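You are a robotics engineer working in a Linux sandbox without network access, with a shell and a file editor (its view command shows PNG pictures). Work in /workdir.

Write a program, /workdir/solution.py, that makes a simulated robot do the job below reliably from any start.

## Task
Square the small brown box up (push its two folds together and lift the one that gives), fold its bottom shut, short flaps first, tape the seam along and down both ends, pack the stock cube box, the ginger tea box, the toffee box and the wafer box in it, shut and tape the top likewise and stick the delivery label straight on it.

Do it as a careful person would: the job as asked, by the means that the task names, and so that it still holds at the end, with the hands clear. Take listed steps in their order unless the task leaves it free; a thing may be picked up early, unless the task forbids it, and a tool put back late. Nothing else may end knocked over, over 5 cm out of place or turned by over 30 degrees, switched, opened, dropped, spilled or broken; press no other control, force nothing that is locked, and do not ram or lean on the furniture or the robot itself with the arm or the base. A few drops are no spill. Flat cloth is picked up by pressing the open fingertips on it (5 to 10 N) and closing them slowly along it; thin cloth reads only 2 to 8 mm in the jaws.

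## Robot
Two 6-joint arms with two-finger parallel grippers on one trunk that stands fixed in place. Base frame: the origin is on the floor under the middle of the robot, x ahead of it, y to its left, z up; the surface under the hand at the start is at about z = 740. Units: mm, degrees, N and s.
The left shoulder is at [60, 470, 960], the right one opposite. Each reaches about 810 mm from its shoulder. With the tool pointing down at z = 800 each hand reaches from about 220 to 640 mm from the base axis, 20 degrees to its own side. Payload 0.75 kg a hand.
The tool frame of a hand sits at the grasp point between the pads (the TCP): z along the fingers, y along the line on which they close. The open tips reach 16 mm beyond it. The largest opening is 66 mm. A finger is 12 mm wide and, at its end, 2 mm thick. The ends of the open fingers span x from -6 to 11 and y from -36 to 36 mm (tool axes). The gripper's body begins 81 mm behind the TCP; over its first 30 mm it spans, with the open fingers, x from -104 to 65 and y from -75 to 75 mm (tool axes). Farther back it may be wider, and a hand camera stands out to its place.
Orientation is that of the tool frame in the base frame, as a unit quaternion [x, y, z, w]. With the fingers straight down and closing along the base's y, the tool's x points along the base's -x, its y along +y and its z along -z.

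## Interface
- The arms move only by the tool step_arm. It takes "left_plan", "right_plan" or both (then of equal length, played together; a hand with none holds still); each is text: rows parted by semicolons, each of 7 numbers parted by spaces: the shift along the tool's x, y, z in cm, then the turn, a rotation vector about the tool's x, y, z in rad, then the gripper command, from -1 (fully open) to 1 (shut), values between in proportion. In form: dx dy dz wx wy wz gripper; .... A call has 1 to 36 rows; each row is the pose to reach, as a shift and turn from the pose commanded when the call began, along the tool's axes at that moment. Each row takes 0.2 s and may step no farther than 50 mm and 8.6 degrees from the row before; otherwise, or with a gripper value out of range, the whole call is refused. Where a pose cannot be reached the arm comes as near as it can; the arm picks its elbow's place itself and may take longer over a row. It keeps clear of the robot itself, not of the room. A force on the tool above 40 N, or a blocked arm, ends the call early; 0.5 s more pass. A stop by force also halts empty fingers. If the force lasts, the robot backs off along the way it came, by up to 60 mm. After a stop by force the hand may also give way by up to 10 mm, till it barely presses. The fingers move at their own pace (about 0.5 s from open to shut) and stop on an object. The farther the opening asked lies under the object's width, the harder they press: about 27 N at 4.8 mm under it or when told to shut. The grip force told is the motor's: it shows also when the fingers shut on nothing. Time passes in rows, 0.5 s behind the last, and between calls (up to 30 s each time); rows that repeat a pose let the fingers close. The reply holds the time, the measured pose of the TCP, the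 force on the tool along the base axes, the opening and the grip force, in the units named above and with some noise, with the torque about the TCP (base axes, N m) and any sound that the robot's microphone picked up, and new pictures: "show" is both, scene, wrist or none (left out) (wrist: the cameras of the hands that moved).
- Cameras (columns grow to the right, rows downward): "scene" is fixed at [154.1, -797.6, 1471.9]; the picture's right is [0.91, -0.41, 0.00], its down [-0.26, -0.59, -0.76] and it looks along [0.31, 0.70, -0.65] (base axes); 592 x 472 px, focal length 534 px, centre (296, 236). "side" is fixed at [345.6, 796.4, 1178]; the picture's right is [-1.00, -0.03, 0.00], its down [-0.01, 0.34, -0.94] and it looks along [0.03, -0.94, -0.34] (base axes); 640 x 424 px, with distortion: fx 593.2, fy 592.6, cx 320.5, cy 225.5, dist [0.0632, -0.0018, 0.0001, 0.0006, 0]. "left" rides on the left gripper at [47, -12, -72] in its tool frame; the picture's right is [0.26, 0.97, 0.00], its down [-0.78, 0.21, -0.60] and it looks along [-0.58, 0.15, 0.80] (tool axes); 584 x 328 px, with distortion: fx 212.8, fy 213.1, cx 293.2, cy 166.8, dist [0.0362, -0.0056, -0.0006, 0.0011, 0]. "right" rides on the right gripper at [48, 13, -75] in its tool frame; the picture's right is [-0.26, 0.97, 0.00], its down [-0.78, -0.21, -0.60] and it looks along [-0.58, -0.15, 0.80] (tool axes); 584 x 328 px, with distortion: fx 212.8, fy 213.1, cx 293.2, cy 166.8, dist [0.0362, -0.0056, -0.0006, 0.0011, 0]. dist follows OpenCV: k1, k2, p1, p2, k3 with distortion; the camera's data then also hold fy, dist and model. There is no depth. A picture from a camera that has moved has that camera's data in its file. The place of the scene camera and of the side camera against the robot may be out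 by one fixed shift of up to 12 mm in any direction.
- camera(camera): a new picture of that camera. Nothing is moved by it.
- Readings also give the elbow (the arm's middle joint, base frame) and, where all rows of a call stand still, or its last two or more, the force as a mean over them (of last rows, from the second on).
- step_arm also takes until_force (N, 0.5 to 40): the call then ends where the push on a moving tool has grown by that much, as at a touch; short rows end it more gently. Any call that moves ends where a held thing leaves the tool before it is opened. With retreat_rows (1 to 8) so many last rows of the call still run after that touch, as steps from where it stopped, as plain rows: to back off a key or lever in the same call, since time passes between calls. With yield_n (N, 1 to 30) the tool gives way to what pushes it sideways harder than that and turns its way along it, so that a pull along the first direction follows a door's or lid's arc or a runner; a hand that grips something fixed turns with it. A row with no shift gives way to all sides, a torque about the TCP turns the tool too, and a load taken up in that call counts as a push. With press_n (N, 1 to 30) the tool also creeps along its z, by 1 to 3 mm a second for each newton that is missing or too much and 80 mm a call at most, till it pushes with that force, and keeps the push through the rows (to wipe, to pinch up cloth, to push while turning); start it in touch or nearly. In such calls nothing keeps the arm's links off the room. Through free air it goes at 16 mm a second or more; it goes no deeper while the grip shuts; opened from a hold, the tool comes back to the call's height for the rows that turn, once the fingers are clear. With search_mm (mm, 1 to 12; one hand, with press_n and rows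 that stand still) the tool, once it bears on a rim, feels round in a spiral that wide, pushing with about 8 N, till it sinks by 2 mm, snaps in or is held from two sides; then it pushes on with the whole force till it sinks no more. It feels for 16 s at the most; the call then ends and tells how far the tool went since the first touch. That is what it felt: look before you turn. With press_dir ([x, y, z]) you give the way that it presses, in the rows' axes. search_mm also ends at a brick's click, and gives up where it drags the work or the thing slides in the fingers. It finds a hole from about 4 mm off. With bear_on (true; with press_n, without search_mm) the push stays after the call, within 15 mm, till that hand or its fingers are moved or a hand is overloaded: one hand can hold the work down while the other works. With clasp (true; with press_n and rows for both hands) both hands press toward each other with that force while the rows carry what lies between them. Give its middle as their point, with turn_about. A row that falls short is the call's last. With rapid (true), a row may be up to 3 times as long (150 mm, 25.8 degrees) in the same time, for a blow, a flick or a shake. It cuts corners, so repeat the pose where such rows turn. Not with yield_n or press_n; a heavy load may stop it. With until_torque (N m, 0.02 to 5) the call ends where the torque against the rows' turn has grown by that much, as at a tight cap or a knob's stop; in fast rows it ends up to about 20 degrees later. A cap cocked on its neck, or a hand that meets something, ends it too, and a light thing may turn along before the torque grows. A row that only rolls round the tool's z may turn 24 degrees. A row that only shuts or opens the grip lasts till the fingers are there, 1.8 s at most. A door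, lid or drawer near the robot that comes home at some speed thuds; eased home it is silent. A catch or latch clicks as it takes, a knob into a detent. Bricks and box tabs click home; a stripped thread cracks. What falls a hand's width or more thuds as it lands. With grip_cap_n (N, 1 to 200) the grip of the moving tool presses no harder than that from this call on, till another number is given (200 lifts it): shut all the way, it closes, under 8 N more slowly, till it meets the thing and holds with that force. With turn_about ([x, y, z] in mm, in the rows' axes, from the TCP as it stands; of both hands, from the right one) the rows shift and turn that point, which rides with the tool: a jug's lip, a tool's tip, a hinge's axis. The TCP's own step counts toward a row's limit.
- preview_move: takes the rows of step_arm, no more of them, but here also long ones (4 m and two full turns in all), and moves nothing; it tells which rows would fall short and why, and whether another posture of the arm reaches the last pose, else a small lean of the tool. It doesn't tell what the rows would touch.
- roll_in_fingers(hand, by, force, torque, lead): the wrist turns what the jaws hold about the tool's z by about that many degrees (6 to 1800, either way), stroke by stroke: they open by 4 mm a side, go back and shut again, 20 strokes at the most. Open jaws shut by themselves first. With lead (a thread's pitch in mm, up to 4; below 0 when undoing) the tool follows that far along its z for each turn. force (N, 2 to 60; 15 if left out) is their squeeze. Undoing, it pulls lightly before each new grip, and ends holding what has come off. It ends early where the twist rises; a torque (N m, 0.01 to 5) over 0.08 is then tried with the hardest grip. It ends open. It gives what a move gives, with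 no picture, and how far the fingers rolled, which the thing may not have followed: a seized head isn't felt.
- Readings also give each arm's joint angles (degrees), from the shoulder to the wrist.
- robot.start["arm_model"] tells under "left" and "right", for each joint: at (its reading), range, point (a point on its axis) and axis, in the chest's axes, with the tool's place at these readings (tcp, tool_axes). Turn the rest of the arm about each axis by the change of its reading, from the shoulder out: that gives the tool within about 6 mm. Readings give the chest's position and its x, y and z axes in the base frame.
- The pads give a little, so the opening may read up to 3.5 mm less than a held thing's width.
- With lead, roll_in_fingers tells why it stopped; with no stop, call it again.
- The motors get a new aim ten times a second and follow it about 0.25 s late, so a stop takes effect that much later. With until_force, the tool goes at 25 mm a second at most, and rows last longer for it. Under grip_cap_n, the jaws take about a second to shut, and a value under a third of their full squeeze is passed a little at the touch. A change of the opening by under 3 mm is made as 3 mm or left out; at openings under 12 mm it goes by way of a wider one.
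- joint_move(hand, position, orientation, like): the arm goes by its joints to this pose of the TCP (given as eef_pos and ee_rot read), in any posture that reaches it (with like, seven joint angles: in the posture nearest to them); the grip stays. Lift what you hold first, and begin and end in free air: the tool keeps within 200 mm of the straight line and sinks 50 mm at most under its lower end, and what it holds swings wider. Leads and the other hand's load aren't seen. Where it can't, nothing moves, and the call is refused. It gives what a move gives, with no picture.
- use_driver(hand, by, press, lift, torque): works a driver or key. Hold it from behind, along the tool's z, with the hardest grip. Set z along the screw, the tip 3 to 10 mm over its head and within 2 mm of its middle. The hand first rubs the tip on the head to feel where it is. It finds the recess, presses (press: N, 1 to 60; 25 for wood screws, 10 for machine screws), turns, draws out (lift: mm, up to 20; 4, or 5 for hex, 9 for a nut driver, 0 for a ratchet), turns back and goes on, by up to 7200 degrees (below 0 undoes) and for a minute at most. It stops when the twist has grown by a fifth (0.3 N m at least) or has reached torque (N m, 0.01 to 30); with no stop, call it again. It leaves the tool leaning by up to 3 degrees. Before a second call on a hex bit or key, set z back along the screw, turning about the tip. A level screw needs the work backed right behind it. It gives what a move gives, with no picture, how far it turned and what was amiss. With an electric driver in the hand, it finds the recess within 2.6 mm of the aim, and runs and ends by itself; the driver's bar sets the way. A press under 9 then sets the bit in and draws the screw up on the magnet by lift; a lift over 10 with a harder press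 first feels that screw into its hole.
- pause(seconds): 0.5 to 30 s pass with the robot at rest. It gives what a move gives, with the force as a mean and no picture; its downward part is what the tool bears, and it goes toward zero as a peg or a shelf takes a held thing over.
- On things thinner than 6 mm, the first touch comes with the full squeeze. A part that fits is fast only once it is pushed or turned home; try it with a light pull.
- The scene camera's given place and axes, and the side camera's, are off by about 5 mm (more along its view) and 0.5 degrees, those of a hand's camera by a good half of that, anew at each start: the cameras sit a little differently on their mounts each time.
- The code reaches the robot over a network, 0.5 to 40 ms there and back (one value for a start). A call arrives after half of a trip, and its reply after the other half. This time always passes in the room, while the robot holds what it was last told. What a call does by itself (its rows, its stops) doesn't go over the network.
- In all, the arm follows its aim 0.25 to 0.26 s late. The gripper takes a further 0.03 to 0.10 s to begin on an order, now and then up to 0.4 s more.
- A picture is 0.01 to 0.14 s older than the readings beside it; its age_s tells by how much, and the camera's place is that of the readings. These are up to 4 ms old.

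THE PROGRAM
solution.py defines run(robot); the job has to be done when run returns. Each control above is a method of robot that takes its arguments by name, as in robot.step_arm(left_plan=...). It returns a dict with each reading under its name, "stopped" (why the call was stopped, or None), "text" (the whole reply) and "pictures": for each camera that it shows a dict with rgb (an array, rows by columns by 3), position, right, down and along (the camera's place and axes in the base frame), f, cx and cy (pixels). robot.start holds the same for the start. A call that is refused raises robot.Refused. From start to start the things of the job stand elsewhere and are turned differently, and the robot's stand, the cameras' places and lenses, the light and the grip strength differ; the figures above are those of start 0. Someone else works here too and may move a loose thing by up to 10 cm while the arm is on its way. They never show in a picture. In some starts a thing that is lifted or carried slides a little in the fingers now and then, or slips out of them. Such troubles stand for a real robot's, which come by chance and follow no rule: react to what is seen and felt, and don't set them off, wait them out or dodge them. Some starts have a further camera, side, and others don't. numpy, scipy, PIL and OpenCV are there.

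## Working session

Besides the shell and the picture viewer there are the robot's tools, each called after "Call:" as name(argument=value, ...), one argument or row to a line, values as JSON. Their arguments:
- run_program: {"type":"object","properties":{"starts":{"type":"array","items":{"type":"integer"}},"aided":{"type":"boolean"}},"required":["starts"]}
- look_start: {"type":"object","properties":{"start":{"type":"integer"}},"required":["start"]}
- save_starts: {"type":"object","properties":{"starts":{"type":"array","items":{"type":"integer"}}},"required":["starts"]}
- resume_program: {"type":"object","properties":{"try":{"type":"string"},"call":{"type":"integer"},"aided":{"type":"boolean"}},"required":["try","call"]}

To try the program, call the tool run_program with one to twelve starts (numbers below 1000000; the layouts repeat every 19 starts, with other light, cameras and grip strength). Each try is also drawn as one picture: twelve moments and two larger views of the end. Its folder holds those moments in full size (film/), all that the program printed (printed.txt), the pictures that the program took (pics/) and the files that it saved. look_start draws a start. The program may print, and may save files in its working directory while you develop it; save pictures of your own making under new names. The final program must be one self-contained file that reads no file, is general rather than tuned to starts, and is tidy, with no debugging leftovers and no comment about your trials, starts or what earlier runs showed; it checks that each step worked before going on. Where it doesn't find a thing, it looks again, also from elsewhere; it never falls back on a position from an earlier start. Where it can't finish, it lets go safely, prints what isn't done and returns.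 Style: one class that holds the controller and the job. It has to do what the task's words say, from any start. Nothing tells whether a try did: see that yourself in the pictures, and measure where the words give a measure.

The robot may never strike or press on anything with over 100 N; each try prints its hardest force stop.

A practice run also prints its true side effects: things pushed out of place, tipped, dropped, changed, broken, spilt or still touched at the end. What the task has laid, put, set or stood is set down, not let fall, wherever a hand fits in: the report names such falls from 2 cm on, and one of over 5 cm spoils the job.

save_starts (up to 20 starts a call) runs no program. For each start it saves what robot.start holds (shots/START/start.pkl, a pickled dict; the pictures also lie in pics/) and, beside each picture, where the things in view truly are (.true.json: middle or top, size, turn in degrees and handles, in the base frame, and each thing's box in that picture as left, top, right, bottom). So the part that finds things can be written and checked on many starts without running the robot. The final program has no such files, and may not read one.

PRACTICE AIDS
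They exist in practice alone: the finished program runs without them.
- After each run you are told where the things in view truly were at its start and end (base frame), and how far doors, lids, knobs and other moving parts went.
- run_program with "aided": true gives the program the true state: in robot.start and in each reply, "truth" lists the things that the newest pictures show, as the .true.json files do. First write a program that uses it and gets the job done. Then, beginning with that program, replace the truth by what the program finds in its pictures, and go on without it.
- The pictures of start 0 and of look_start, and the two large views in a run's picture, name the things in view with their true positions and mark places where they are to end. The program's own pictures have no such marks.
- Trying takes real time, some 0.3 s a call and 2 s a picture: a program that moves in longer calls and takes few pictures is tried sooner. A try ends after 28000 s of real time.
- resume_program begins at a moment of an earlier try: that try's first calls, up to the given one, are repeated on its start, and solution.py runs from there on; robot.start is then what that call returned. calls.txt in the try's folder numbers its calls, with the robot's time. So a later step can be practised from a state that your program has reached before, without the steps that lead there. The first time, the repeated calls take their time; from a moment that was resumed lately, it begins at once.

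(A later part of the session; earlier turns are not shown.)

```bash
cd /workdir && cat src/b_ways.py | sed -n 95,239p; cat src/b_box.py
```

```text
                        for a in (-18, 0))
    way = [(L, 880, 0), (between(L, B, .4), 935, .5), (B, 925, 1), (B, B[2, 3], 1)]
    way = [pose([*T[:2, 3], z], T[:3, :3]) @ between(lifting, hanging, share) for T, z, share in way]
    return [back(L @ lifting, 65), L @ lifting, *way, back(way[-1], 80)]


def folding(B, crease, short, side, slant):
    """The shut hand folds a flap by bearing on its edge with the fingers' flank; a short one far past level.

    The flank slopes so much that it presses the light box down more than it pushes it away.
    """
    steps = [(a, 36, sink, 77) for a, sink in ((-3, -40), (-3, -4), (3, 8), (15, 8), (30, 6), (45, 5), (60, 4))]
    steps += [(76, 18, 3, 76)] + ([(92, 5, 2, 72), (112, 5, 2, 68), (130, 5, 2, 66)] if short else [(91, -15, 8, 74)])
    poses = []
    for angle, tilt, sink, radius in steps:
        edge = rot(EY, angle) @ [0, 0 if short else -55, radius]
        point = edge - rot(EY, max(angle, tilt + 23)) @ [4.5, 0, 22] - sink * UP
        poses.append(B @ crease @ tip(point, rot(EY, tilt) @ axes(lean(EY, slant), y=side * EX)))
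    return poses


def folding_level(B, crease, along, turn):
    """The open left hand, nearly level, folds the left flap by its edge and draws back."""
    steps = [(-4, 4, -35), (-4, 4, -4), (0, 5, 8), (15, 11, 9), (30, 16, 7), (45, 19, 6), (60, 23, 5), (76, 27, 4),
             (92, 31, 4), (76, 27, 4), (60, 23, 5), (50, 20, -20), (25, 30, -55)]
    return [B @ crease @ pose(rot(EY, a) @ [0, along, 76] - sink * UP, rot(UP, turn) @ axes(lean(EX, 90 - pitch), x=UP))
            @ pose([13.5, 0, 6]) for a, pitch, sink in steps]


def holding_short(B):
    """The open right hand holds both short flaps down: a tip on the far one, a flank on the near one.

    It comes down heeled over, so that its body passes inside the right flap.
    """
    return [B @ tip([x, -41, z], rot(EX, -heel) @ axes(lean(EX, 25), x=EY), 33)
            for x, z, heel in ((52, 170, 5), (52, 80, 10), (48, 42, 10), (48, 42, 0))]


def holding_long(B, side, turn):
    """The open left hand closes the left flap and ends with a fingertip on each long flap."""
    R = rot(UP, turn) @ axes(lean(-EY, 48), y=side * EX)
    return [B @ tip(apply(hinge(LEFT), rot(EY, a) @ [-3, 5, radius]) + z * UP, R, 33 * side)
            for a, radius, z in ((36, 56, 45), (36, 56, 2), (60, 56, -2), (75, 56, -5), (90, 56, -22), (90, 53, -38))]


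def holding_aside(start, B, turn):
    """The left hand leaves the seam to the gun and holds the box beside it."""
    R = rot(UP, turn) @ axes(lean(-EY, 55), y=np.sign(start[:3, 1] @ B[:3, 0]) * EX)
    return [start, shifted(start, 50 * UP)] + [B @ tip([40 - turn, 59 + turn / 8, TOP + z], R) for z in (25, -38)]


def taping(B, x, z, slope, askew=0, heel=0):
    """The gun's pose with its roller at x, z on the seam and its length sloping by so many degrees."""
    R = rot(EX, -heel) @ axes(-EY, x=EX * cos(slope) - UP * sin(slope)) @ rot(EY, askew)
    return B @ pose([x, 1, z] - R @ ROLLER, R)


def taping_steps(stance, grip):
    """The roller's steps: to the far end, up it, over the edge, along the seam, round, down the near end, cutting, off.

    The jaws bear little twist, so on each end the gun points at the wall as nearly as table and stand allow.
    """
    askew = max(0, math.degrees(math.asin(grip[0, 2])) - 7)
    first, last = ((5, 0, 0), (7, 0, 0)) if stance == 'inverted' else ((11, 0, 12), (17, 0, 14))
    return dict(come=[(136, 70, 146), (134, 20, 150)],
                up=[(131, 20, 150), (111, 20, 150), (111, 58, 157)],
                over=[(112, 86, 140), (105, 80, 108)],
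                start=[(104, 77, 100), (104, 51, 94), (56, 51, 94)],
                along=[(-92, 51, 94)],
                round=[(-108, 58, 94, askew / 2), *[(-128, 66, a, askew) for a in (84, 70, 56)],
                       (-127, 65, 28), (-129, 62, *first)],
                down=[(-129, 53, *first), (-108, 53, *first), (-108, 20, *last)],
                cut=[(-113, 14, 44), (-112, 5, 56, askew / 3)],
                off=[(-141, 7, 56, askew / 3), (-150, 50, 56, askew / 3)])


def clasping(hand, stance, x, place, along, pitch):
    """An open hand lies against a long wall, its large camera up, and goes with the box from x to another place."""
    B, E, z = box_pose(stance, x), box_pose(stance, place), 36 if stance == 'upright' else -30
    steps = [(B, 35, 25), (B, 10, 0), (B, -2, 0), (pose(E[:3, 3], between(B, E, .3)[:3, :3]), -2, 0),
             (E, -2, 0), (E, 14, 0), (E, 34, 60)]
    return [F @ tip([along, SIDE[hand] * (78.5 + away), z + up], axes(lean(-SIDE[hand] * EY, 90 - pitch), x=-UP))
            for F, away, up in steps]


def towing(B, flap, far, slant, side):
    """The right hand pinches a standing long flap and draws the box along its seam by it."""
    grip = B @ flap @ tip([0, 0, 45], axes(lean(EY, slant), y=side * EX))
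    end = shifted(grip, far * B[:3, 0])
    return [back(grip, 75), grip, end, back(end, 75)]


def turning_over(hand, B, E, turn, roll):
    """A hand's part in turning the box over from B to E: the spread right one turns it, the shut left is a pivot."""
    def at(F, angle, away):
        point, inward = [0, SIDE[hand] * (78.5 + away), -22], -SIDE[hand] * EY
        R = axes(lean(inward, 90 - 9 * cos(angle)), x=rot(EY, -turn * roll) @ UP) if hand == 'right' else \
            rot(EY, -turn * angle) @ axes(lean(inward, 82), x=rot(EY, turn * (angle - roll)) @ -UP)
        return F @ pose(R=rot(EY, turn * angle)) @ tip(point, R)
    high = [pose([*between(B, E, .5)[:2, 3], 942], between(B, E, .6 + k / 30)[:3, :3]) for k in range(13)]
    return [at(B, 0, away) for away in (28, 8, -6.5)] + [at(F, 15 * k, -6.5) for k, F in enumerate(high)] \
        + [at(shifted(E, z * UP), 180, away) for z, away in ((20, -6.5), (0, -6.5), (0, 12), (45, 34))]


def spreading(hand, B, along, start):
    """An open hand hooks over a long flap that leans inward by start at most, and bends it outward."""
    inward = -SIDE[hand] * EY
    hook, R = along * EX + 14 * lean(inward, 68) + 6 * lean(inward, 158), axes(lean(inward, 50), x=-UP)
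    steps = [(start, 40), (start, 4), (start - 5, -6), (-20, -6), (-40, -4), (-58, -3), (-35, 5), (-20, 50)]
    return [B @ tip(apply(hinge(2 - SIDE[hand], a), [0, 0, 77]) + hook + z * UP, R) for a, z in steps]


def raising(hand, B, along, start):
    """An open hand pushes a long flap that leans out by start nearly upright: farther, it would bar the short ones."""
    R = axes(lean(-SIDE[hand] * EY, 70 - abs(along) / 2), x=-UP)
    return [B @ tip(apply(hinge(2 - SIDE[hand], a), [-away, 0, 55]) + along * EX, R)
            for a, away in ((start - 5, 30), (start, 4), (-8, 4), (9, 4), (-12, 35))]


def packing(B, half, column, row, tilt):
    """The pose of one of the goods as it touches the box's floor, tipped on its inner edge."""
    edge = pose([52.5 * column, row * (68 - 2 * half[1]), -45], rot(EX, row * tilt))
    return B @ edge @ pose([0, row * half[1], half[2]])


def label_grip(turn, side, slant):
    """The pinch on the label's free end, in its frame. Once pinched, that end lies along the fingers: slant 90."""
    return tip([-43, 0, 0], rot(UP, turn) @ axes(lean(EX, slant), y=side * UP))


def peeling(L, grip):
    return [L @ shifted(grip, d)
            for d in ([-45, 0, 2], [0, 0, 0], [-15, 0, 12], [-50, 0, 30], [-110, 0, 70], [-110, 0, 120])]


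def laying(L, grip):
    """The drooping label is drawn backward onto its place; then the open fingers rise and leave it."""
    def at(x, z, pitch):
        return L @ pose([x, 0, z]) @ about([-43, 0, 0], EY, pitch) @ grip
    loose = at(2, 14, 42)
    return [at(16, 95, 30), at(10, 45, 34), at(2, 13, 42), loose, back(loose, 22), shifted(back(loose, 100), 100 * EY)]


def dabbing(L, spots, side):
    return [L @ tip([x, 0, z], axes(lean(-EX, 15), y=side * EY)) for x in spots for z in (28, -6, 28)][:-1]

# ------------------------------------------------------------------ the box

FAR, LEFT, NEAR, RIGHT = range(4)
OVER = pose(R=rot(EY, 180))
BOX_HEIGHT = {'inverted': 866.3, 'upright': 792.5}
TOP = 53.5
BENCH, FILLING = np.array([355., -130, -31]), np.array([370., -235, 0])
CREEP = np.array([0, -10, -5])      # how the light, empty box shifts while its short flaps pull it square


def hinge(side, angle=0.0, skew=0.0):
    """An upper flap in the frame of the standing box: x inward, y along its crease, z along the flap."""
    x, y, z = rot(UP, 90 * side) @ ([76.75, 0, 51] if side % 2 else [111.75, 0, 47])
    turn = 180 + 90 * side - (0 if side % 2 else skew)
    return pose([x + y * sin(skew), y * cos(skew), z], rot(UP, turn) @ rot(EY, angle))


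def box_pose(stance, x):
    """The frame of the squared box: in its middle, x along the seam, z through the end that is worked on."""
    if stance == 'tube':
        return lying(x, TABLE + 1.75 + 76.75 * cos(x[3])) @ pose(R=axes(-EX, y=-UP))
    return lying(x, BOX_HEIGHT[stance])


def box_solids(stance, x):
    """Walls and flaps of the squared box. x: its place and heading, its skew, and how far its flaps are folded."""
    B, solids = box_pose(stance, x), []
    for side in range(4):
        half = 110 if side % 2 else 74
        wall = B @ hinge(side, 0, x[3])
        below = (51 if side % 2 else 47) * 2 + (3 if stance == 'upright' else 76)
        solids.append(block(wall, [-1.75, -half - 1, -below], [1.75, half + 1, 0]))
        solids.append(block(wall @ pose(R=rot(EY, x[4 + side])), [-1.75, -half, 0], [1.75, half, 76]))
    return solids


def with_flaps(x, angles):
    return np.r_[x[:4], [angles.get(flap, x[4 + flap]) for flap in range(4)]]


def footprint(x, margin=0):
    return block(lying(x), [-114 - margin, -79 - margin, 0], [114 + margin, 79 + margin, 60])
```

```bash
cd /workdir && cat src/f_carry.py
```

```text
    # -------------------------------------------------------------- carrying things

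    def take(self, hand, name, script, options, width, opening, force):
        """Closes a hand on a thing, the best way that a script gives, and gives the option for that way.

        A way goes down to the grip in three poses; the fourth is where the thing would be put back.
        """
        def plan():
            option, _ = self.best(options, lambda *o: self.rate(hand, script(*o), (name, 'table'), opening)[0])
            self.reach(hand, script(*option), (name, 'table'))
            return option, script(*option)
        for _ in range(5):
            self.opening[hand], before = opening, self.known[name]
            plan()
            change = self.see(hand, name, here=True) - before
            if abs(change[3]) > .5:
                raise RuntimeError('the %s has tipped over' % name)
            if np.linalg.norm(change[:2]) > 15:
                continue
            self.opening[hand] = opening
            option, way = plan()
            self.move({hand: way[1]}, mm=16)
            self.settle(hand)
            if self.unmoved(hand, name):
                self.move({hand: way[2]}, mm=8)
                if -5 < self.jaws(hand, 0, rows=6, grip_cap_n=force) - width < 9:
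                    self.holding[hand] = (name, way, opening, width)
                    del self.solids[name]
                    return option
                self.jaws(hand, opening, grip_cap_n=200)
            self.move({hand: way[1::-1]}, mm=16)
        raise RuntimeError('the fingers missed the %s' % name)

    def put(self, hand, way, opening, into=None):
        """Sets what a hand holds down at the end of a way, and goes back along it."""
        self.reach(hand, way, ('table',))
        if into and not self.unmoved(hand, into):
            raise RuntimeError('the box has been moved')
        self.move({hand: way[1:-1]}, mm=14)
        self.settle(hand)
        self.move({hand: way[-1]}, mm=6)
        self.unload(hand)
        self.jaws(hand, opening, rows=3)
        self.move({hand: way[1::-1] if into else descent(way[-1])[0]}, mm=14, grip_cap_n=200)

    def lost(self, hand):
        return hand in self.holding and self.reading[hand + '_width'] < self.holding[hand][3] - 7

    def unload(self, hand):
        self.load[hand], self.held[hand] = np.zeros(4), np.zeros((0, 4))
        return self.holding.pop(hand)[0]

    def put_back(self, hand):
        name, way, opening, _ = self.holding[hand]
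        self.put(hand, way[:2:-1], opening)
        self.note(name, self.known[name])

    def draw(self, hand, name, script, options, *grasp):
        """Draws a thing over the table, to a place that comes first in each of a script's options."""
        place, *_ = self.take(hand, name, script, options, *grasp)
        _, way, *grasp = self.holding[hand]
        self.known[name], self.holding[hand] = place, (name, way[:3] + way[-1:], *grasp)
        self.move({hand: way[3:]}, mm=7, deg=3)
        self.put_back(hand)
        self.see(hand, name, here=True)

    def drag(self, name, point, pull, turns, force, slants=(6,)):
        """Draws a thing over the table by bearing on it with the shut right hand."""
        options = [(abs(slant) / 4, turn, slant) for turn in turns for slant in slants]
        way, _ = self.choose('right', partial(dragging, point, pull), options, (name, 'table'), 0)
        self.opening['right'] = 0
        self.reach('right', way, (name, 'table'))
        self.move({'right': way[1]}, mm=12)
        self.move({'right': [shifted(way[2], -(force and self.bear('right', force)) * UP), way[3]]}, mm=6)

    def grip_for(self, hand, name, solid, grips):
        """The best of some grips on one of the goods, and its merit."""
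        return self.best(grips, lambda *grip: self.rate(hand, goods_picking(solid, *grip), (name, 'table'), OPEN)[0])

    def lift_goods(self, hand, name, grips):
        """Picks up one of the goods, and gives the tool's pose in its frame."""
        def script(*grip):
            return goods_picking(self.solids[name][0], *grip)
        half = self.solids[name][0][1]
        pitch, _, side = self.take(hand, name, script, grips, 2 * half[1] - 1, OPEN, 6)
        grip = shifted(goods_grip(half, pitch, 0, side), (self.at(hand) - self.aim(hand))[2, 3] * UP)
        self.load[hand] = GOODS_LOAD
        self.held[hand] = np.array([[*apply(inv(grip), [x, 0, 0]), half[2]] for x in (-24, 0, 24)])
        self.move({hand: self.holding[hand][1][4:]}, mm=14)
        return grip

    def handy(self, name, x):
        """The merit of the right hand's grip for packing one of the goods that lies at x."""
        return self.grip_for('right', name, goods_solids(name, x)[0], PACKING_GRIPS)[1]

    def free_spots(self, name):
        """The spots on the left of the table where one of the goods would lie clear of everything."""
        spots = [np.r_[x, y, turn, self.known[name][3]] for y in np.arange(-40, self.table[1] - 50, 40)
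                 for x in np.arange(max(self.table[0] + 38, 265), 510, 45) for turn in range(-165, 180, 45)]
        return [x for x in spots if gap(goods_solids(name, x)[0], self.obstacles((name,))) > 25]

    def draw_goods(self, name, free=lambda x: True):
        """Draws one of the goods nearer, best to a free spot, if it can only be gripped askew, or else not at all."""
        def script(x, *grip):
            return goods_picking(self.solids[name][0], *grip)[:3] + goods_picking(goods_solids(name, x)[0], *grip)[2:3]

        def liftable(x):
            return max(self.grip_for(hand, name, goods_solids(name, x)[0], LEVEL_GRIPS)[1] for hand in SIDE)

        def merits(x):
            for share in (1, .5):
                yield 3 * gap(goods_solids(name, start + share * (x - start))[0], self.obstacles((name,))) - 45 * share
            if gripped:
                yield self.rate(hand, script(x, *grips[hand][0]), (name, 'table'), OPEN)[0] + 15
            yield liftable(x) - 12 * (not free(x))
        start, (solid,) = self.known[name], self.solids[name]
        if liftable(start) >= 0:
            return
        grips = {hand: self.grip_for(hand, name, solid, SHIFTING_GRIPS) for hand in SIDE}
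        hand = max(SIDE, key=lambda h: grips[h][1])
        gripped = grips[hand][1] > -12
        across, turns = (range(-40, 81, 40), range(-75, 76, 25)) if gripped else (range(-40, 161, 40), [0])
        places = [start + [*shift, 0] for shift in itertools.product(range(-120, 41, 40), across, turns)]
        (place,), _ = self.best([(math.dist(x[:2], (430, 60)) / 20 + abs(x[2] - start[2]) / 15, x) for x in places],
                                lambda x: least(merits(x)))
        if gripped:
            options = [(cost, place, *grip) for cost, *grip in SHIFTING_GRIPS]
            self.draw(hand, name, script, options, 2 * solid[1][1], OPEN, 6)
        else:
            top = np.r_[self.see('right', name)[:2], TABLE + 2 * solid[1][2] + 4]
            self.drag(name, top, np.r_[place[:2] - top[:2], 0], range(-180, 180, 30), 6, (20, 32, 44, -20, -32, -44))
            self.note(name, place)
            self.see('right', name)

    def shift_goods(self, name, spots):
        """Sets one of the goods on one of some spots, best where the right hand can take it; tells whether it could."""
        def spot_for(hand, grip):
            def merit(x):
                way = descent(goods_solids(name, x)[0][0] @ grip)
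                found = self.rate(hand, way, (name, 'table'), OPEN, load=GOODS_LOAD)[0]
                return found if found < WORST else found + np.clip(self.handy(name, x) - 20, -12, 0)
            return self.best([(abs(x[1]) / 100 + max(self.table[0] + 75 - x[0], 0) / 8, x) for x in spots], merit)
        self.draw_goods(name)
        solid, = self.solids[name]
        grips = {hand: self.grip_for(hand, name, solid, SHIFTING_GRIPS) for hand in SIDE}
        merits = {hand: merit - abs(roll) / 1.5 + 4 * SIDE[hand] for hand, ((pitch, roll, side), merit) in grips.items()
                  if merit > WORST and spot_for(hand, goods_grip(solid[1], pitch, 0, side))[1] > -12}
        if not merits:
            return False
        hand = max(merits, key=merits.get)
        grip = self.lift_goods(hand, name, SHIFTING_GRIPS)
        (spot,), _ = spot_for(hand, grip)
        self.put(hand, descent(goods_solids(name, spot)[0][0] @ grip), OPEN)
        self.note(name, spot)
        return True

    def choose_both(self, script, options, openings, ignore=()):
        """The ways that a script gives the two hands for the best of its options, and their merit."""
        def merits(*option):
            for hand, opening in zip(SIDE, openings):
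                yield self.rate(hand, script(hand, *option), ('box', *ignore), opening)[0]
        option, merit = self.best(options, lambda *o: least(merits(*o)))
        return {hand: script(hand, *option) for hand in SIDE}, merit

    def together(self, ways, openings, ignore=('box',)):
        """Takes both hands to the beginnings of their ways."""
        for hand, opening in zip(SIDE, openings):
            self.opening[hand] = opening
            self.reach(hand, ways[hand], ignore)
            self.busy.add(hand)
        self.busy.clear()

    def both(self, ways, first, last, mm):
        """Moves both hands through a stretch of their ways."""
        self.move({hand: ways[hand][first:last + 1] for hand in SIDE}, mm=mm, deg=6)
```

```bash
cd /workdir && cat lg; ./lg 095_start222 150 260 | cut -c1-230
```

```text
#!/bin/bash
# lg run from to [regex to drop]
awk -v a=$2 -v b=$3 '{n=($1=="fit"||$1==">"||$1=="TROUBLE")?$2:($1!~/^[0-9]+$/)?m:$1; m=n; if(n+0>=a&&n+0<=b)print}' /workdir/runs/$1/log.txt | grep -Ev "${4:-travel.*\| *$}" | sed -E 's/ t=[0-9]+//; s/\/move//; s/^([0-9]+ |fit [0-9]+ )([a-z_]+\/)*([a-z_]+\/[a-z_]+:)/\1\3/; s/ w66.0| w65.9| w66.1| w0.0| w0.1//g; s/ \| *$//; s/ \|//g; s/-0([] ])/0\1/g; s/; the commanded.*//; s/a move ended early: //'
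150 seal/shut:1986 R [333 -226 1026] e[1 1 -3] F[-1 0 -3]
fit 152 seal/shut/<genexpr>/see/fit:1300 [ 336. -117.4 -31.6 1.4 90.1 91.4 90.1 91.7] hits [85] of [120] doubt 0.7
SAW inverted [336 -117 -32 1 90 91 90 92] error [-1 -5 2]
fit 154 see/fit:1300 [ 403.3 -660.8 21.2 0. ] hits [83] of [112] doubt 0.3
SAW tape gun [403 -661 21 0] error [6 3 0]
fit 156 see/fit:1300 [ 401.3 -660. 21.2 0. ] hits [115] of [121] doubt 0.1
SAW tape gun [401 -660 21 0] error [4 4 0]
158 take_gun/take:1420 R [365 -694 807] e[-4 -2 -1] F[0 -1 2] w44.0
159 take/settle:1421 R [366 -693 806] e[-3 -2 -1] F[0 0 2] w44.0
fit 160 take/unmoved:1422 [ 401.4 -659.3 21.6 0. ] hits [137] of [171] doubt 0.1
161 take_gun/take:1423 R [367 -694 765] e[-2 -2 0] F[0 0 2] w44.0
162 take/jaws:1424 R [366 -693 764] e[-3 -1 -1] F[0 -1 1] w23.6 g9 btf -1
> 162 stopped in row 1 (right hand): the force on the tool passed its limit at 40 N (the readings are from after the stop)
163 jaws/anchor:1117 L [305 -110 933] e[-6 -11 38] F[-5 -1 18] w65.1 g0
164 jaws/anchor:1117 R [366 -693 764] e[0 0 0] F[0 0 -2] w24.3 g0
165 take/jaws:1424 R [369 -692 765] e[-1 0 -1] F[-1 1 -1] w21.8 g33 red t [400 -662 769] y21 t0
166 tape/take_gun:2084 R [351 -727 826] e[0 0 2] F[-3 5 0] w21.8 red t [396 -739 831] y-12 t59
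167 tape/take_gun:2084 R [349 -739 884] e[-1 1 -3] F[1 1 -7] w21.8 red t [393 -756 885] y-8 t78
168 reach/travel:1096 R [464 -562 1229] e[-1 -1 -4] F[4 -4 -3] w21.8 red t [433 -558 1255] y142 t86
169 reach/travel:1096 R [467 -300 1146] e[0 0 -3] F[4 0 -4] w21.8 red t [457 -303 1096] y117 t87
170 reach/travel:1096 R [460 -327 1200] e[0 2 -4] F[1 0 -4] w21.8 red t [463 -340 1146] y87 t97
171 reach/travel:1096 R [598 -273 1011] e[0 0 -2] F[-5 0 -4] w21.8 red t [571 -275 964] y149 t90
174 tape/roll:2093 R [604 -274 952] e[-2 0 -1] F[-1 0 -3] w21.8 phi 151 t90 roller [137 -9 19] fk [133 -1 16] box [-1 5 0]
175 roll_on/roll:2093 R [590 -269 953] e[5 -7 0] F[10 -3 -6] w21.8 phi 150 t90 roller [125 -10 17] fk [121 -1 14] box [-1 5 0]
> 175 heard: rip
176 roll_on/roll:2093 R [594 -273 968] e[3 -8 -2] F[4 -2 -8] w21.8 phi 155 t90 roller [125 -10 46] fk [119 -2 48] box [-1 5 0]
> 176 heard: rip
177 tape/roll:2093 R [503 -211 1112] e[0 0 -3] F[6 0 -3] w21.9 phi 109 t89 roller [108 -9 75] fk [103 0 78] box [-1 5 0]
> 177 heard: rip
179 tape/roll:2093 R [430 -174 1118] e[6 -11 16] F[10 -2 4] w24.3 phi 81 t91 roller [114 -7 59] fk [82 0 64] box [-1 6 0]
180 seal/tape:2136 L [402 -77 933] e[2 -5 40] F[1 -1 18] small [353 -13 866] y145 t90 ginge [262 102 760] y34 t0 red t [439 -192 1063] y54 t93
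181 tape/roll:2093 R [296 -90 1121] e[-2 -5 19] F[0 0 0] w21.9 phi 96 t88 roller [-99 -17 66] fk [-92 3 69] box [-45 22 0]
> 181 heard: snap
182 tape/roll:2093 R [133 -2 1091] e[1 0 9] F[2 -3 2] w21.6 phi 46 t89 roller [-117 -22 65] fk [-121 5 72] box [-45 22 0]
183 tape/roll:2093 R [73 53 979] e[0 0 4] F[2 -3 1] w21.6 phi 5 t87 roller [-120 -26 64] fk [-128 1 68] box [-45 22 0]
185 roll_on/roll:2093 R [82 43 971] e[-3 1 8] F[-2 4 -2] w21.6 phi 3 t89 roller [-105 -2 64] fk [-110 1 67] box [-45 22 0]
186 roll_on/roll:2093 R [93 37 945] e[-1 0 7] F[1 -1 6] w23.0 phi -6 t87 roller [-86 -2 65] fk [-96 2 43] box [-45 22 0]
187 roll_on/roll:2093 R [63 55 966] e[0 0 2] F[0 -1 -6] w21.9 phi 1 t87 roller [-125 -2 64] fk [-134 0 54] box [-45 22 0]
188 roll_on/roll:2093 R [86 41 965] e[-1 0 1] F[-2 3 -6] w21.8 phi 1 t86 roller [-97 -4 63] fk [-106 1 56] box [-45 22 0]
189 roll_on/roll:2093 R [98 35 947] e[-2 2 10] F[-2 1 4] w22.6 phi -4 t87 roller [-81 -1 63] fk [-91 4 46] box [-45 22 0]
190 roll_on/roll:2093 R [63 55 965] e[0 -1 1] F[1 1 -6] w21.9 phi 1 t87 roller [-123 0 65] fk [-133 0 53] box [-45 22 0]
191 roll_on/roll:2093 R [89 39 965] e[-1 0 1] F[-2 3 -6] w21.8 phi 1 t88 roller [-92 1 65] fk [-102 1 56] box [-45 22 0]
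192 roll_on/roll:2093 R [104 31 947] e[-1 1 10] F[-1 0 4] w22.6 phi -4 t88 roller [-72 2 63] fk [-84 3 44] box [-45 22 0]
193 seal/tape/cut/<genexpr>/roll:2093 R [161 -17 1068] e[-5 0 22] F[-2 4 8] w24.3 phi 35 t91 roller [-54 2 64] fk [-90 9 43] box [-45 22 0]
194 seal/tape/cut/<genexpr>/roll:2093 R [167 -19 1060] e[-3 1 13] F[-2 4 4] w23.3 phi 31 t91 roller [-40 6 65] fk [-68 7 47] box [-45 22 0]
195 seal/tape/cut/<genexpr>/roll:2093 R [169 -22 1068] e[-4 0 21] F[-2 4 7] w23.3 phi 35 t91 roller [-45 4 64] fk [-73 8 48] box [-45 22 0]
196 tape/roll:2093 R [135 2 1094] e[0 0 2] F[0 0 -4] w23.3 phi 47 t91 roller [-118 5 65] fk [-148 4 53] box [-45 22 0]
197 seal/tape:2143 L [432 1 1010] e[-1 -1 -4] F[5 -4 0]
198 reach/travel:1096 R [304 -120 1204] e[-1 1 -3] F[0 2 -4] w20.4 red t [279 -79 1198] y109 t83
199 reach/travel:1096 R [488 -295 1109] e[-1 0 -3] F[-4 0 -5] w20.4 red t [448 -279 1075] y135 t84
200 reach/travel:1096 R [448 -536 1004] e[0 1 0] F[-3 4 -3] w20.4 red t [459 -546 1055] y9 t79
201 reach/travel:1096 R [349 -739 888] e[-1 0 1] F[-2 4 -3] w20.4 red t [400 -762 888] y-13 t71
202 put_back/put:1437 R [354 -662 764] e[-2 2 -2] F[0 -1 6] w20.6 red t [406 -667 771] y-20 t5
203 put/settle:1438 R [354 -662 764] e[-2 1 -1] F[1 0 4] w20.4
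204 put_back/put:1439 R [370 -693 767] e[1 -2 1] F[-2 3 0] w20.4 red t [410 -661 772] y19 t5
205 put/jaws:1441 R [369 -694 767] e[0 -2 1] F[-2 1 2] w44.4 g0 red t [410 -664 769] y20 t0
206 put_back/put:1442 R [369 -694 876] e[0 -2 0] F[-1 0 -3] w44.4
TROUBLE 206 shut and tape its bottom RuntimeError('the tape was not cut') ['seal:2185', 'tape:2147']
MARK T207 call 207
fit 211 see/fit:1300 [305.9 -78.1 -32.4 3.7 88.2 92. 89.9 90.7] hits [129] of [143] doubt 0.4
SAW inverted [306 -78 -32 4 88 92 90 91] error [-4 -3 3]
TAPED 1 True
TAPED 0 False
221 shut/fold:1922 R [300 -183 1005] e[1 0 2] F[1 0 2]
222 shut/fold:1923 R [335 -129 939] e[1 1 11] F[1 1 7] small [355 -11 866] y145 t90
224 seal/shut:1985 L [294 -60 934] e[4 -6 39] F[0 0 19]
225 seal/shut:1986 R [300 -181 1029] e[-1 0 1] F[1 0 -2] small [353 -12 866] y145 t90
fit 227 seal/shut/<genexpr>/see/fit:1300 [311. -77.8 -33.3 2. 89.2 90.2 89.7 90.3] hits [103] of [127] doubt 0.6
SAW inverted [311 -78 -33 2 89 90 90 90] error [1 -2 2]
fit 229 see/fit:1300 [ 417.8 -661.6 20.1 0. ] hits [80] of [97] doubt 0.4
SAW tape gun [418 -662 20 0] error [8 2 0]
fit 231 see/fit:1300 [ 414.3 -658.7 20.6 0. ] hits [113] of [125] doubt 0.1
SAW tape gun [414 -659 21 0] error [4 5 1]
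233 take_gun/take:1420 R [380 -692 810] e[-2 -2 2] F[0 0 1] w44.0
234 take/settle:1421 R [380 -692 807] e[-1 -2 0] F[1 0 2] w44.0
fit 235 take/unmoved:1422 [ 414.1 -659.1 20.9 0. ] hits [131] of [168] doubt 0.1
236 take_gun/take:1423 R [380 -692 765] e[-2 -2 -1] F[0 1 1] w44.0
237 take/jaws:1424 R [380 -691 765] e[-2 -1 -1] F[0 -1 1] w21.8 g34
238 tape/take_gun:2084 R [367 -718 825] e[4 8 1] F[1 -3 -1] red t [450 -653 769] y-40 t0
> 238 stopped in row 35 (right hand): the held thing left the tool
239 take_gun/anchor:1054 L [294 -61 933] e[5 -7 39] F[0 0 18]
240 take_gun/anchor:1054 R [367 -717 825] e[0 0 0] F[0 2 -2]
TROUBLE 240 shut and tape its bottom RuntimeError('a move was stopped in row 35 (right hand): the held thing left the tool
MARK T241 call 241
242 let_go:2294 L [289 -20 1001] e[1 1 -2] F[2 -3 -2]
243 let_go/jaws:2288 R [367 -717 825] e[0 0 0] F[0 0 -1] g0
244 let_go:2294 R [351 -752 897] e[0 1 0] F[1 1 -2]
fit 248 see/fit:1300 [ 446.5 -660.2 325.6 3. ] hits [14] of [56] doubt 0.8
fit 250 see/fit:1300 [ 456.3 -650.2 320.4 0. ] hits [55 32] of [62 44] doubt 0.5
SAW tape gun [456 -650 320 0] error [6 3 0]
fit 252 see/fit:1300 [ 457. -652.1 320.2 0. ] hits [77] of [105] doubt 0.5
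SAW tape gun [457 -652 320 0] error [7 1 0]
254 draw/take:1420 R [360 -596 809] e[-1 0 1] F[1 0 2] w44.0
255 take/settle:1421 R [360 -596 807] e[-1 0 -1] F[1 1 2] w44.0
fit 256 take/unmoved:1422 [ 459.3 -652.1 320.7 0. ] hits [86] of [133] doubt 0.5
257 draw/take:1423 R [360 -596 765] e[-1 0 -1] F[0 0 2] w44.0
258 take/jaws:1424 R [361 -596 765] e[0 0 -1] F[2 0 4] w21.9 g13
259 fetch_gun/draw:1461 R [360 -596 1011] e[-1 -1 -5] F[1 -1 -6] w21.9 red t [391 -608 893] y-47 t83
260 fetch_gun/draw:1461 R [547 -494 1022] e[-1 0 -8] F[8 0 -2] w21.9 red t [572 -479 902] y12 t84
```

```bash
cd /workdir && sed -n 1,95p src/b_ways.py; grep -n "gun" src/b_things.py
```

```text
# ------------------------------------------------------------------ how the hands do each thing

def descent(T):
    return [shifted(T, 110 * UP), shifted(T, 42 * UP), T]


def goods_grip(half, pitch, roll, side):
    """A grip across one of the goods, in its frame. If it is rolled, the lower fingertip nudges it first."""
    R = rot(EX, roll) @ axes(lean(side * EX, pitch), x=side * EX)
    return tip([-side * np.clip(pitch, -9, 9), 8 * sin(roll), max(half[2] - 18, 33 * abs(sin(roll)) + 2 - half[2])], R)


def goods_picking(solid, *grip):
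    T = solid[0] @ goods_grip(solid[1], *grip)
    above = shifted(back(T, 80), 30 * UP)
    return [above, back(T, 42), T, T, shifted(T, 25 * UP), above]


def gun_grip(slant):
    return tip([slant / 2 - 42.5, -18, -18], axes(lean(EX, slant), y=-EY))


def gun_drawing(x, place, along, slant, turn):
    grip = shifted(gun_grip(slant), -along * EX) @ pose(R=rot(UP, turn))
    return [*descent(gun_pose(x) @ grip), gun_pose(place) @ grip]


def gun_hanging(x, place, along, slant, turn, around):
    """Held lightly by its handle's end, the gun swings down in the jaws. So it is turned, and laid down nose first."""
    def hand(point, toward, slant, turn):
        return pose(point, rot(UP, toward) @ gun_grip(slant)[:3, :3] @ rot(UP, turn))
    pivot, over = [-40 - along, -18, 0], 180 * round(x[3])
    start = np.r_[apply(gun_pose(x), pivot)[:2], TABLE + 26]
    arc = [apply(gun_pose(place) @ about([154, 0, -29], EY, a), pivot) for a in (80, 70, 58, 45, 30, 15, 0)]
    first, last = (np.r_[p[:2], arc[0][2] + 25] for p in (start, arc[0]))
    return [*descent(hand(start, x[2], slant, turn)), hand(first, x[2], 0, turn),
            hand((first + last) / 2, x[2] + (wrap(place[2] + over - x[2]) + around) / 2, 0, turn),
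            *[hand(p, place[2], a, turn + over) for p, a in zip([last, last, *arc], (0, 30, 30, 30, 30, 20, 10, 0, 0))]]


def gun_picking(x, slant, aside, turn, nearer):
    """The gun is gripped, drawn nearer and round, and rolled up on its sole: lifted as it lies, it would tip."""
    G, grip = gun_pose(x + [-nearer, 0, turn, 0]), gun_grip(slant)
    way = [G @ about([148, -57, -29], rot(UP, -aside) @ EY, a) @ grip for a in (0, 17, 34, 51, 68)]
    lifted = about(way[-1][:3, 3], rot(UP, x[2] + turn - aside) @ EY, 10) @ way[-1]
    return [*descent(gun_pose(x) @ grip), gun_pose(x) @ grip, *way, shifted(lifted, 60 * UP)]


def dragging(point, pull, turn, slant=6):
    """The shut right hand comes down on a point, goes along and rises."""
    return [tip(point + share * pull + z * UP, rot(UP, turn) @ axes(lean(EX, slant), x=EY))
            for share, z in ((0, 41), (0, 0), (1, 0), (1, 41))]


def dragged(x, along, pull):
    """Where that leaves the carton, which trails behind the finger, less so from its left end."""
    turned = x[2] + math.degrees(pull @ lying(x)[:3, 1] * max(along, along / 2) / (along ** 2 + 110 ** 2))
    return np.r_[(apply(lying(x), along * EX) + pull - rot(UP, turned) @ EX * along)[:2], turned]


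def squaring_stop(x, heel, slant, side):
    """The shut left hand at the flat carton's left fold: above, down on the table, following the rising wall, off."""
    F = lying(x) @ pose([-185, 0, 0])
    steps = [(-14, 55, slant), (-11, -2, slant), (-5, 8, slant), (26, 14, 36), (45, 27, 43),
             (14, 32, 43), (-75, 125, 43)]
    return [F @ tip([u, 0, z], rot(EX, heel) @ axes(lean(EX, a), x=side * EY)) for u, z, a in steps]


def squaring_lift(x, slant, y, side):
    """The open right hand pushes the right fold and lifts it, then both tips bend the tube past square.

    The carton only buckles open if it is pushed right at the crease: one tip lies on it and sets the other's height.
    """
    def arc(angle, pivot, radius, height=0.0):
        return pivot + radius * cos(angle), height + (radius - height) * sin(angle)
    steps = [(383, 70), (383, 3.5), (358, 3.5), *[arc(a, 209, 150, 3.5) for a in (6, 12, 20)], arc(30, 207, 150, 3.5),
             arc(45, 211, 150, 3.5), arc(60, 211, 150, 3.5), arc(75, 242, 148), arc(90, 268, 146), arc(90, 270, 142),
             arc(105, 272, 139), arc(120, 274, 140), arc(135, 276, 142),
             *[arc(a, 275, 152) for a in (125, 113, 101, 90)], (300, 160), (320, 215)]
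    F = lying(x) @ pose([-191, 0, 0])
    return [F @ tip([u, y, z], axes(lean(-EX, slant if k < 7 else 6), y=side * EX), 33 * side)
            for k, (u, z) in enumerate(steps)]


def squared(x):
    """The tube that squaring makes of a flat carton."""
    return np.r_[apply(lying(x), [4, 0, 0])[:2], x[2] + 90, 13, np.zeros(4)]


def standing_up(x, B, along, slant, side):
    """A pinch on the upper one of the tube's bottom flaps, and the way that stands the tube at B by it."""
    L, flap = box_pose('tube', x), hinge(RIGHT, 0, x[3]) @ pose([0, along, 30])
    lifting, hanging = (flap @ pose(R=rot(EY, a)) @ tip([0, 0, 0], axes(lean(-EY, slant), y=side * EX))
                        for a in (-18, 0))
44:def gun_pose(x):
45:    """The frame of the tape gun: x from its handle to its roller, z along its roll's axis. x[3] tells how it rests."""
50:def gun_arc(radius, z, angles=range(0, 360, 15)):
54:def gun_model(G, flipped=False):
60:                  for arc in (gun_arc(54.3, -24) + gun_arc(54.3, 24), gun_arc(37.5, face)))
64:# The edges of roll, core, plate and neck that show to the camera of a hand that holds the gun.
65:GUN_EDGES = np.vstack([gun_arc(54.3, 24, range(110, 260, 3)), gun_arc(37.9, 24, range(110, 260, 3)),
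66:                       gun_arc(54.3, -24, range(182, 226, 2)), np.linspace([-30, -35.8, -25.6], [8, -35.8, -25.6], 16),
71:def gun_load(grip):
72:    """Balls that cover the gun, and where its weight acts, in the frame of a tool that holds it."""
78:def gun_solids(x):
79:    G = gun_pose(x)
120:    'tape gun': thing(gun_solids, 'tape/', 780, (200, 290), (0, 30),
121:                      lambda x: gun_model(gun_pose(x), round(x[3]) == 1), [.01], 4),
```

```bash
cd /workdir && ./lg 095_start222 260 460 | cut -c1-200 | grep -v "^fit" | head -150
```

```text
260 fetch_gun/draw:1461 R [547 -494 1022] e[-1 0 -8] F[8 0 -2] w21.9 red t [572 -479 902] y12 t84
261 fetch_gun/draw:1461 R [505 -502 999] e[104 18 52] F[-2 0 -1] red t [603 -541 789] y-66 t90
> 261 stopped in row 19 (right hand): the held thing left the tool
262 draw/anchor:1054 L [300 451 1089] e[0 1 -1] F[4 0 1]
263 draw/anchor:1054 R [505 -502 999] e[0 0 0] F[0 0 -1]
TROUBLE 263 find what has fallen RuntimeError('a move was stopped in row 19 (right hand): the held thing left the tool
MARK T264 call 264
TROUBLE 274 find what has fallen RuntimeError('the tape gun is not to be seen') ['find_fallen:1912', 'find_gun:2021', 'see:2420', 'see:1304']
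MARK T275 call 275
SAW inverted [306 -74 -35 -1 89 90 90 90] error [-4 2 0]
TAPED 1 False
285 shut/fold:1922 R [289 -179 1003] e[1 -1 3] F[1 1 2]
286 shut/fold:1923 R [327 -121 936] e[1 1 11] F[0 2 7] small [355 -10 866] y145 t90
288 seal/shut:1985 L [295 -57 934] e[5 -8 39] F[0 0 19]
289 seal/shut:1986 R [292 -171 1024] e[-1 0 -1] F[0 0 -2] small [353 -13 866] y145 t90
SAW inverted [308 -74 -35 0 90 90 90 90] error [-2 2 0]
SAW tape gun [610 -535 294 3] error [7 6 0]
302 rake_gun/drag:1471 R [666 -551 836] e[1 1 2] F[6 0 3] red t [601 -541 789] y-67 t90
303 rake_gun/drag:1472 R [582 -590 873] e[-1 0 -1] F[0 0 -2] red t [477 -576 769] y-89 t0
SAW tape gun [481 -570 272 0] error [4 6 1]
SAW tape gun [481 -571 271 0] error [4 5 0]
313 draw/take:1420 R [460 -463 809] e[-1 -1 1] F[2 -1 2]
314 take/settle:1421 R [459 -463 807] e[-1 -1 -1] F[0 0 3]
316 draw/take:1423 R [473 -462 801] e[13 0 35] F[-1 1 6] red t [481 -577 773] y-95 t6
> 316 stopped in row 6 (right hand): the force on the tool passed its limit at 46 N (the readings are from after the stop)
317 take/anchor:1054 L [296 -57 933] e[6 -8 39] F[0 0 25]
318 take/anchor:1054 R [473 -462 801] e[0 0 0] F[0 -1 2]
TROUBLE 318 shut and tape its bottom RuntimeError('a move was stopped in row 6 (right hand): the force on the tool passed its limit at 46 N (the readings are from after the stop)
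MARK T319 call 319
320 let_go:2294 L [291 -17 1003] e[-1 1 -1] F[0 -1 -2]
321 let_go/jaws:2288 R [473 -461 802] e[1 1 1] F[1 1 3] w65.5 g0 red t [479 -570 773] y-79 t6
322 let_go:2294 R [470 -460 892] e[0 1 1] F[1 0 -3] w65.6 red t [478 -572 769] y-79 t0
SAW tape gun [485 -568 281 0] error [7 4 0]
SAW tape gun [482 -571 281 0] error [4 1 0]
330 draw/take:1420 R [444 -468 810] e[0 -1 2] F[1 0 2] w43.7
331 take/settle:1421 R [443 -468 807] e[-1 -1 -1] F[1 0 1] w43.7
333 draw/take:1423 R [444 -468 765] e[0 -2 -1] F[2 0 2] w43.7
334 take/jaws:1424 R [443 -467 763] e[-1 -1 -3] F[-1 -1 1] w22.3 g13
335 fetch_gun/draw:1461 R [445 -467 1012] e[1 0 -4] F[1 0 -7] w22.3 red t [464 -481 893] y140 t92
336 fetch_gun/draw:1461 R [548 -495 1024] e[1 -1 -6] F[8 -1 -3] w22.3 red t [573 -479 906] y14 t84
337 fetch_gun/draw:1461 R [502 -502 999] e[110 20 62] F[-1 0 0] red t [548 -579 769] y-39 t0
> 337 stopped in row 18 (right hand): the held thing left the tool
338 draw/anchor:1054 L [299 451 1090] e[-1 1 0] F[2 -1 2]
339 draw/anchor:1054 R [501 -502 999] e[0 0 0] F[-1 0 -1]
TROUBLE 339 find what has fallen RuntimeError('a move was stopped in row 18 (right hand): the held thing left the tool
MARK T340 call 340
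SAW tape gun [554 -574 321 0] error [6 5 0]
SAW tape gun [552 -573 321 0] error [4 6 0]
348 draw/take:1420 R [454 -518 812] e[0 0 4] F[0 -1 1]
349 take/settle:1421 R [452 -517 806] e[-2 1 -2] F[-1 1 6]
351 draw/take:1423 R [466 -520 800] e[11 -2 34] F[2 0 6] red t [562 -582 773] y-40 t6
> 351 stopped in row 6 (right hand): the force on the tool passed its limit at 45 N (the readings are from after the stop)
352 take/anchor:1054 L [299 451 1090] e[-1 1 0] F[2 0 0]
353 take/anchor:1054 R [466 -520 800] e[0 0 0] F[0 0 3]
TROUBLE 353 find what has fallen RuntimeError('a move was stopped in row 6 (right hand): the force on the tool passed its limit at 45 N (the readings are from after the stop)
MARK T354 call 354
SAW inverted [309 -73 -34 1 90 89 90 93] error [-1 3 1]
TAPED 1 False
364 shut/fold:1922 R [293 -176 1004] e[0 0 3] F[1 2 1]
365 shut/fold:1923 R [331 -120 936] e[1 1 11] F[1 3 7] small [355 -11 866] y145 t90
367 seal/shut:1985 L [298 -56 933] e[4 -8 38] F[1 -1 20]
368 seal/shut:1986 R [298 -168 1028] e[1 2 3] F[0 -1 -2] small [354 -13 866] y145 t90
SAW inverted [306 -78 -38 -2 90 90 90 91] error [-5 -2 -3]
SAW tape gun [568 -582 317 0] error [6 0 -3]
378 reach/travel:1096 R [477 -519 876] e[1 1 0] F[-1 1 0] red t [561 -584 769] y-43 t0
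SAW tape gun [565 -579 317 0] error [4 5 0]
381 draw/take:1420 R [472 -517 811] e[-1 0 3] F[1 0 2]
382 take/settle:1421 R [471 -516 807] e[-2 0 -1] F[-1 0 4]
384 draw/take:1423 R [484 -516 800] e[12 1 34] F[1 0 8] red t [574 -587 773] y-45 t6
> 384 stopped in row 6 (right hand): the force on the tool passed its limit at 50 N (the readings are from after the stop)
385 take/anchor:1054 L [299 -55 933] e[6 -7 39] F[0 0 20]
386 take/anchor:1054 R [484 -516 801] e[0 0 0] F[-2 1 2]
TROUBLE 386 shut and tape its bottom RuntimeError('a move was stopped in row 6 (right hand): the force on the tool passed its limit at 50 N (the readings are from after the stop)
MARK T387 call 387
388 let_go:2294 L [295 -16 1003] e[-1 0 -2] F[1 -1 -2]
389 let_go/jaws:2288 R [485 -516 801] e[1 0 1] F[-2 1 4] g0 red t [567 -584 773] y-30 t6
390 let_go:2294 R [481 -515 891] e[0 1 0] F[0 0 -2] red t [569 -585 769] y-30 t0
SAW tape gun [576 -582 330 0] error [7 3 0]
SAW tape gun [578 -583 330 0] error [9 2 0]
400 draw/take:1420 R [475 -544 810] e[1 -1 2] F[1 0 2] w44.0
401 take/settle:1421 R [474 -544 807] e[0 -1 -1] F[1 1 1] w44.0
403 draw/take:1423 R [474 -544 766] e[0 -1 0] F[2 -1 2] w44.0
404 take/jaws:1424 R [473 -544 764] e[-1 -1 -2] F[2 0 2] w21.9 g13
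405 fetch_gun/draw:1461 R [472 -546 1011] e[-2 -3 -5] F[0 0 -7] w21.4 red t [489 -545 894] y-166 t93
406 fetch_gun/draw:1461 R [549 -495 1011] e[40 5 12] F[0 0 0] w0.3 red t [540 -529 767] y-34 t176 leafl [781 -423 873] y-74 t0
> 406 stopped in row 29 (right hand): the held thing left the tool
407 draw/anchor:1054 L [299 452 1090] e[-1 2 0] F[3 0 2]
408 draw/anchor:1054 R [549 -496 1011] e[0 0 0] F[-1 0 -1] w0.3
TROUBLE 408 find what has fallen RuntimeError('a move was stopped in row 29 (right hand): the held thing left the tool
MARK T409 call 409
412 go_to_any/travel:1082 R [462 -406 1069] e[0 1 1] F[-4 -2 -1] w0.3 red t [542 -525 767] y-34 t175
SAW tape gun [549 -524 326 1] error [7 1 0]
416 go_to_any/travel:1082 R [547 -471 954] e[0 1 -1] F[-5 -1 -1] w0.3 red t [543 -522 767] y-35 t175
SAW tape gun [547 -521 325 1] error [4 1 0]
418 reach/travel:1096 R [467 -443 877] e[-1 0 1] F[5 1 -1] w0.3 red t [544 -520 767] y-35 t174
419 draw/take:1420 R [467 -444 811] e[0 -1 3] F[1 1 2] w0.3 red t [543 -521 767] y-35 t176
420 take/settle:1421 R [468 -444 809] e[0 -1 1] F[2 0 2] w0.3
422 draw/take:1423 R [482 -441 799] e[15 2 33] F[-2 -1 5] w0.3 red t [556 -519 767] y-36 t174
> 422 stopped in row 6 (right hand): the force on the tool passed its limit at 45 N (the readings are from after the stop)
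423 take/anchor:1054 L [299 451 1090] e[-1 1 0] F[2 1 0]
424 take/anchor:1054 R [482 -441 799] e[0 0 0] F[0 -1 2] w0.3
TROUBLE 424 find what has fallen RuntimeError('a move was stopped in row 6 (right hand): the force on the tool passed its limit at 45 N (the readings are from after the stop)
MARK T425 call 425
SAW inverted [310 -87 -33 2 87 90 90 91] error [0 -11 2]
TAPED 1 False
435 shut/fold:1922 R [298 -192 1004] e[0 -1 2] F[0 1 2] w0.3
436 shut/fold:1923 R [334 -135 937] e[1 1 11] F[1 3 6] w0.3 small [355 -10 866] y145 t90
438 seal/shut:1985 L [298 -69 933] e[5 -6 38] F[0 -1 17]
439 seal/shut:1986 R [300 -185 1027] e[-1 1 1] F[1 -1 -3] w0.3 small [354 -12 866] y145 t90
SAW inverted [308 -74 -35 0 90 90 90 90] error [-2 2 0]
SAW tape gun [564 -517 326 1] error [8 2 2]
444 reach/travel:1096 R [483 -439 878] e[0 1 2] F[-3 1 0] w0.3 red t [555 -520 767] y-36 t176
SAW tape gun [560 -517 323 1] error [5 3 -1]
449 draw/take:1420 R [481 -438 809] e[-2 -1 1] F[2 0 2] w0.3
450 take/settle:1421 R [479 -439 804] e[-4 -1 -4] F[1 -1 1] w0.3
452 draw/take:1423 R [494 -437 800] e[11 0 34] F[0 -1 6] red t [568 -520 767] y-37 t174
> 452 stopped in row 6 (right hand): the force on the tool passed its limit at 48 N (the readings are from after the stop)
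453 take/anchor:1054 L [300 -69 933] e[6 -6 38] F[1 -1 20]
454 take/anchor:1054 R [494 -437 800] e[0 0 0] F[0 0 2]
TROUBLE 454 shut and tape its bottom RuntimeError('a move was stopped in row 6 (right hand): the force on the tool passed its limit at 48 N (the readings are from after the stop)
MARK T455 call 455
456 let_go:2294 L [296 -28 999] e[1 2 -5] F[0 0 -3]
457 let_go/jaws:2288 R [495 -437 801] e[1 1 1] F[0 0 -1] g0 red t [565 -523 767] y-32 t176
458 let_go:2294 R [491 -437 890] e[0 0 -1] F[-2 1 -3]
```

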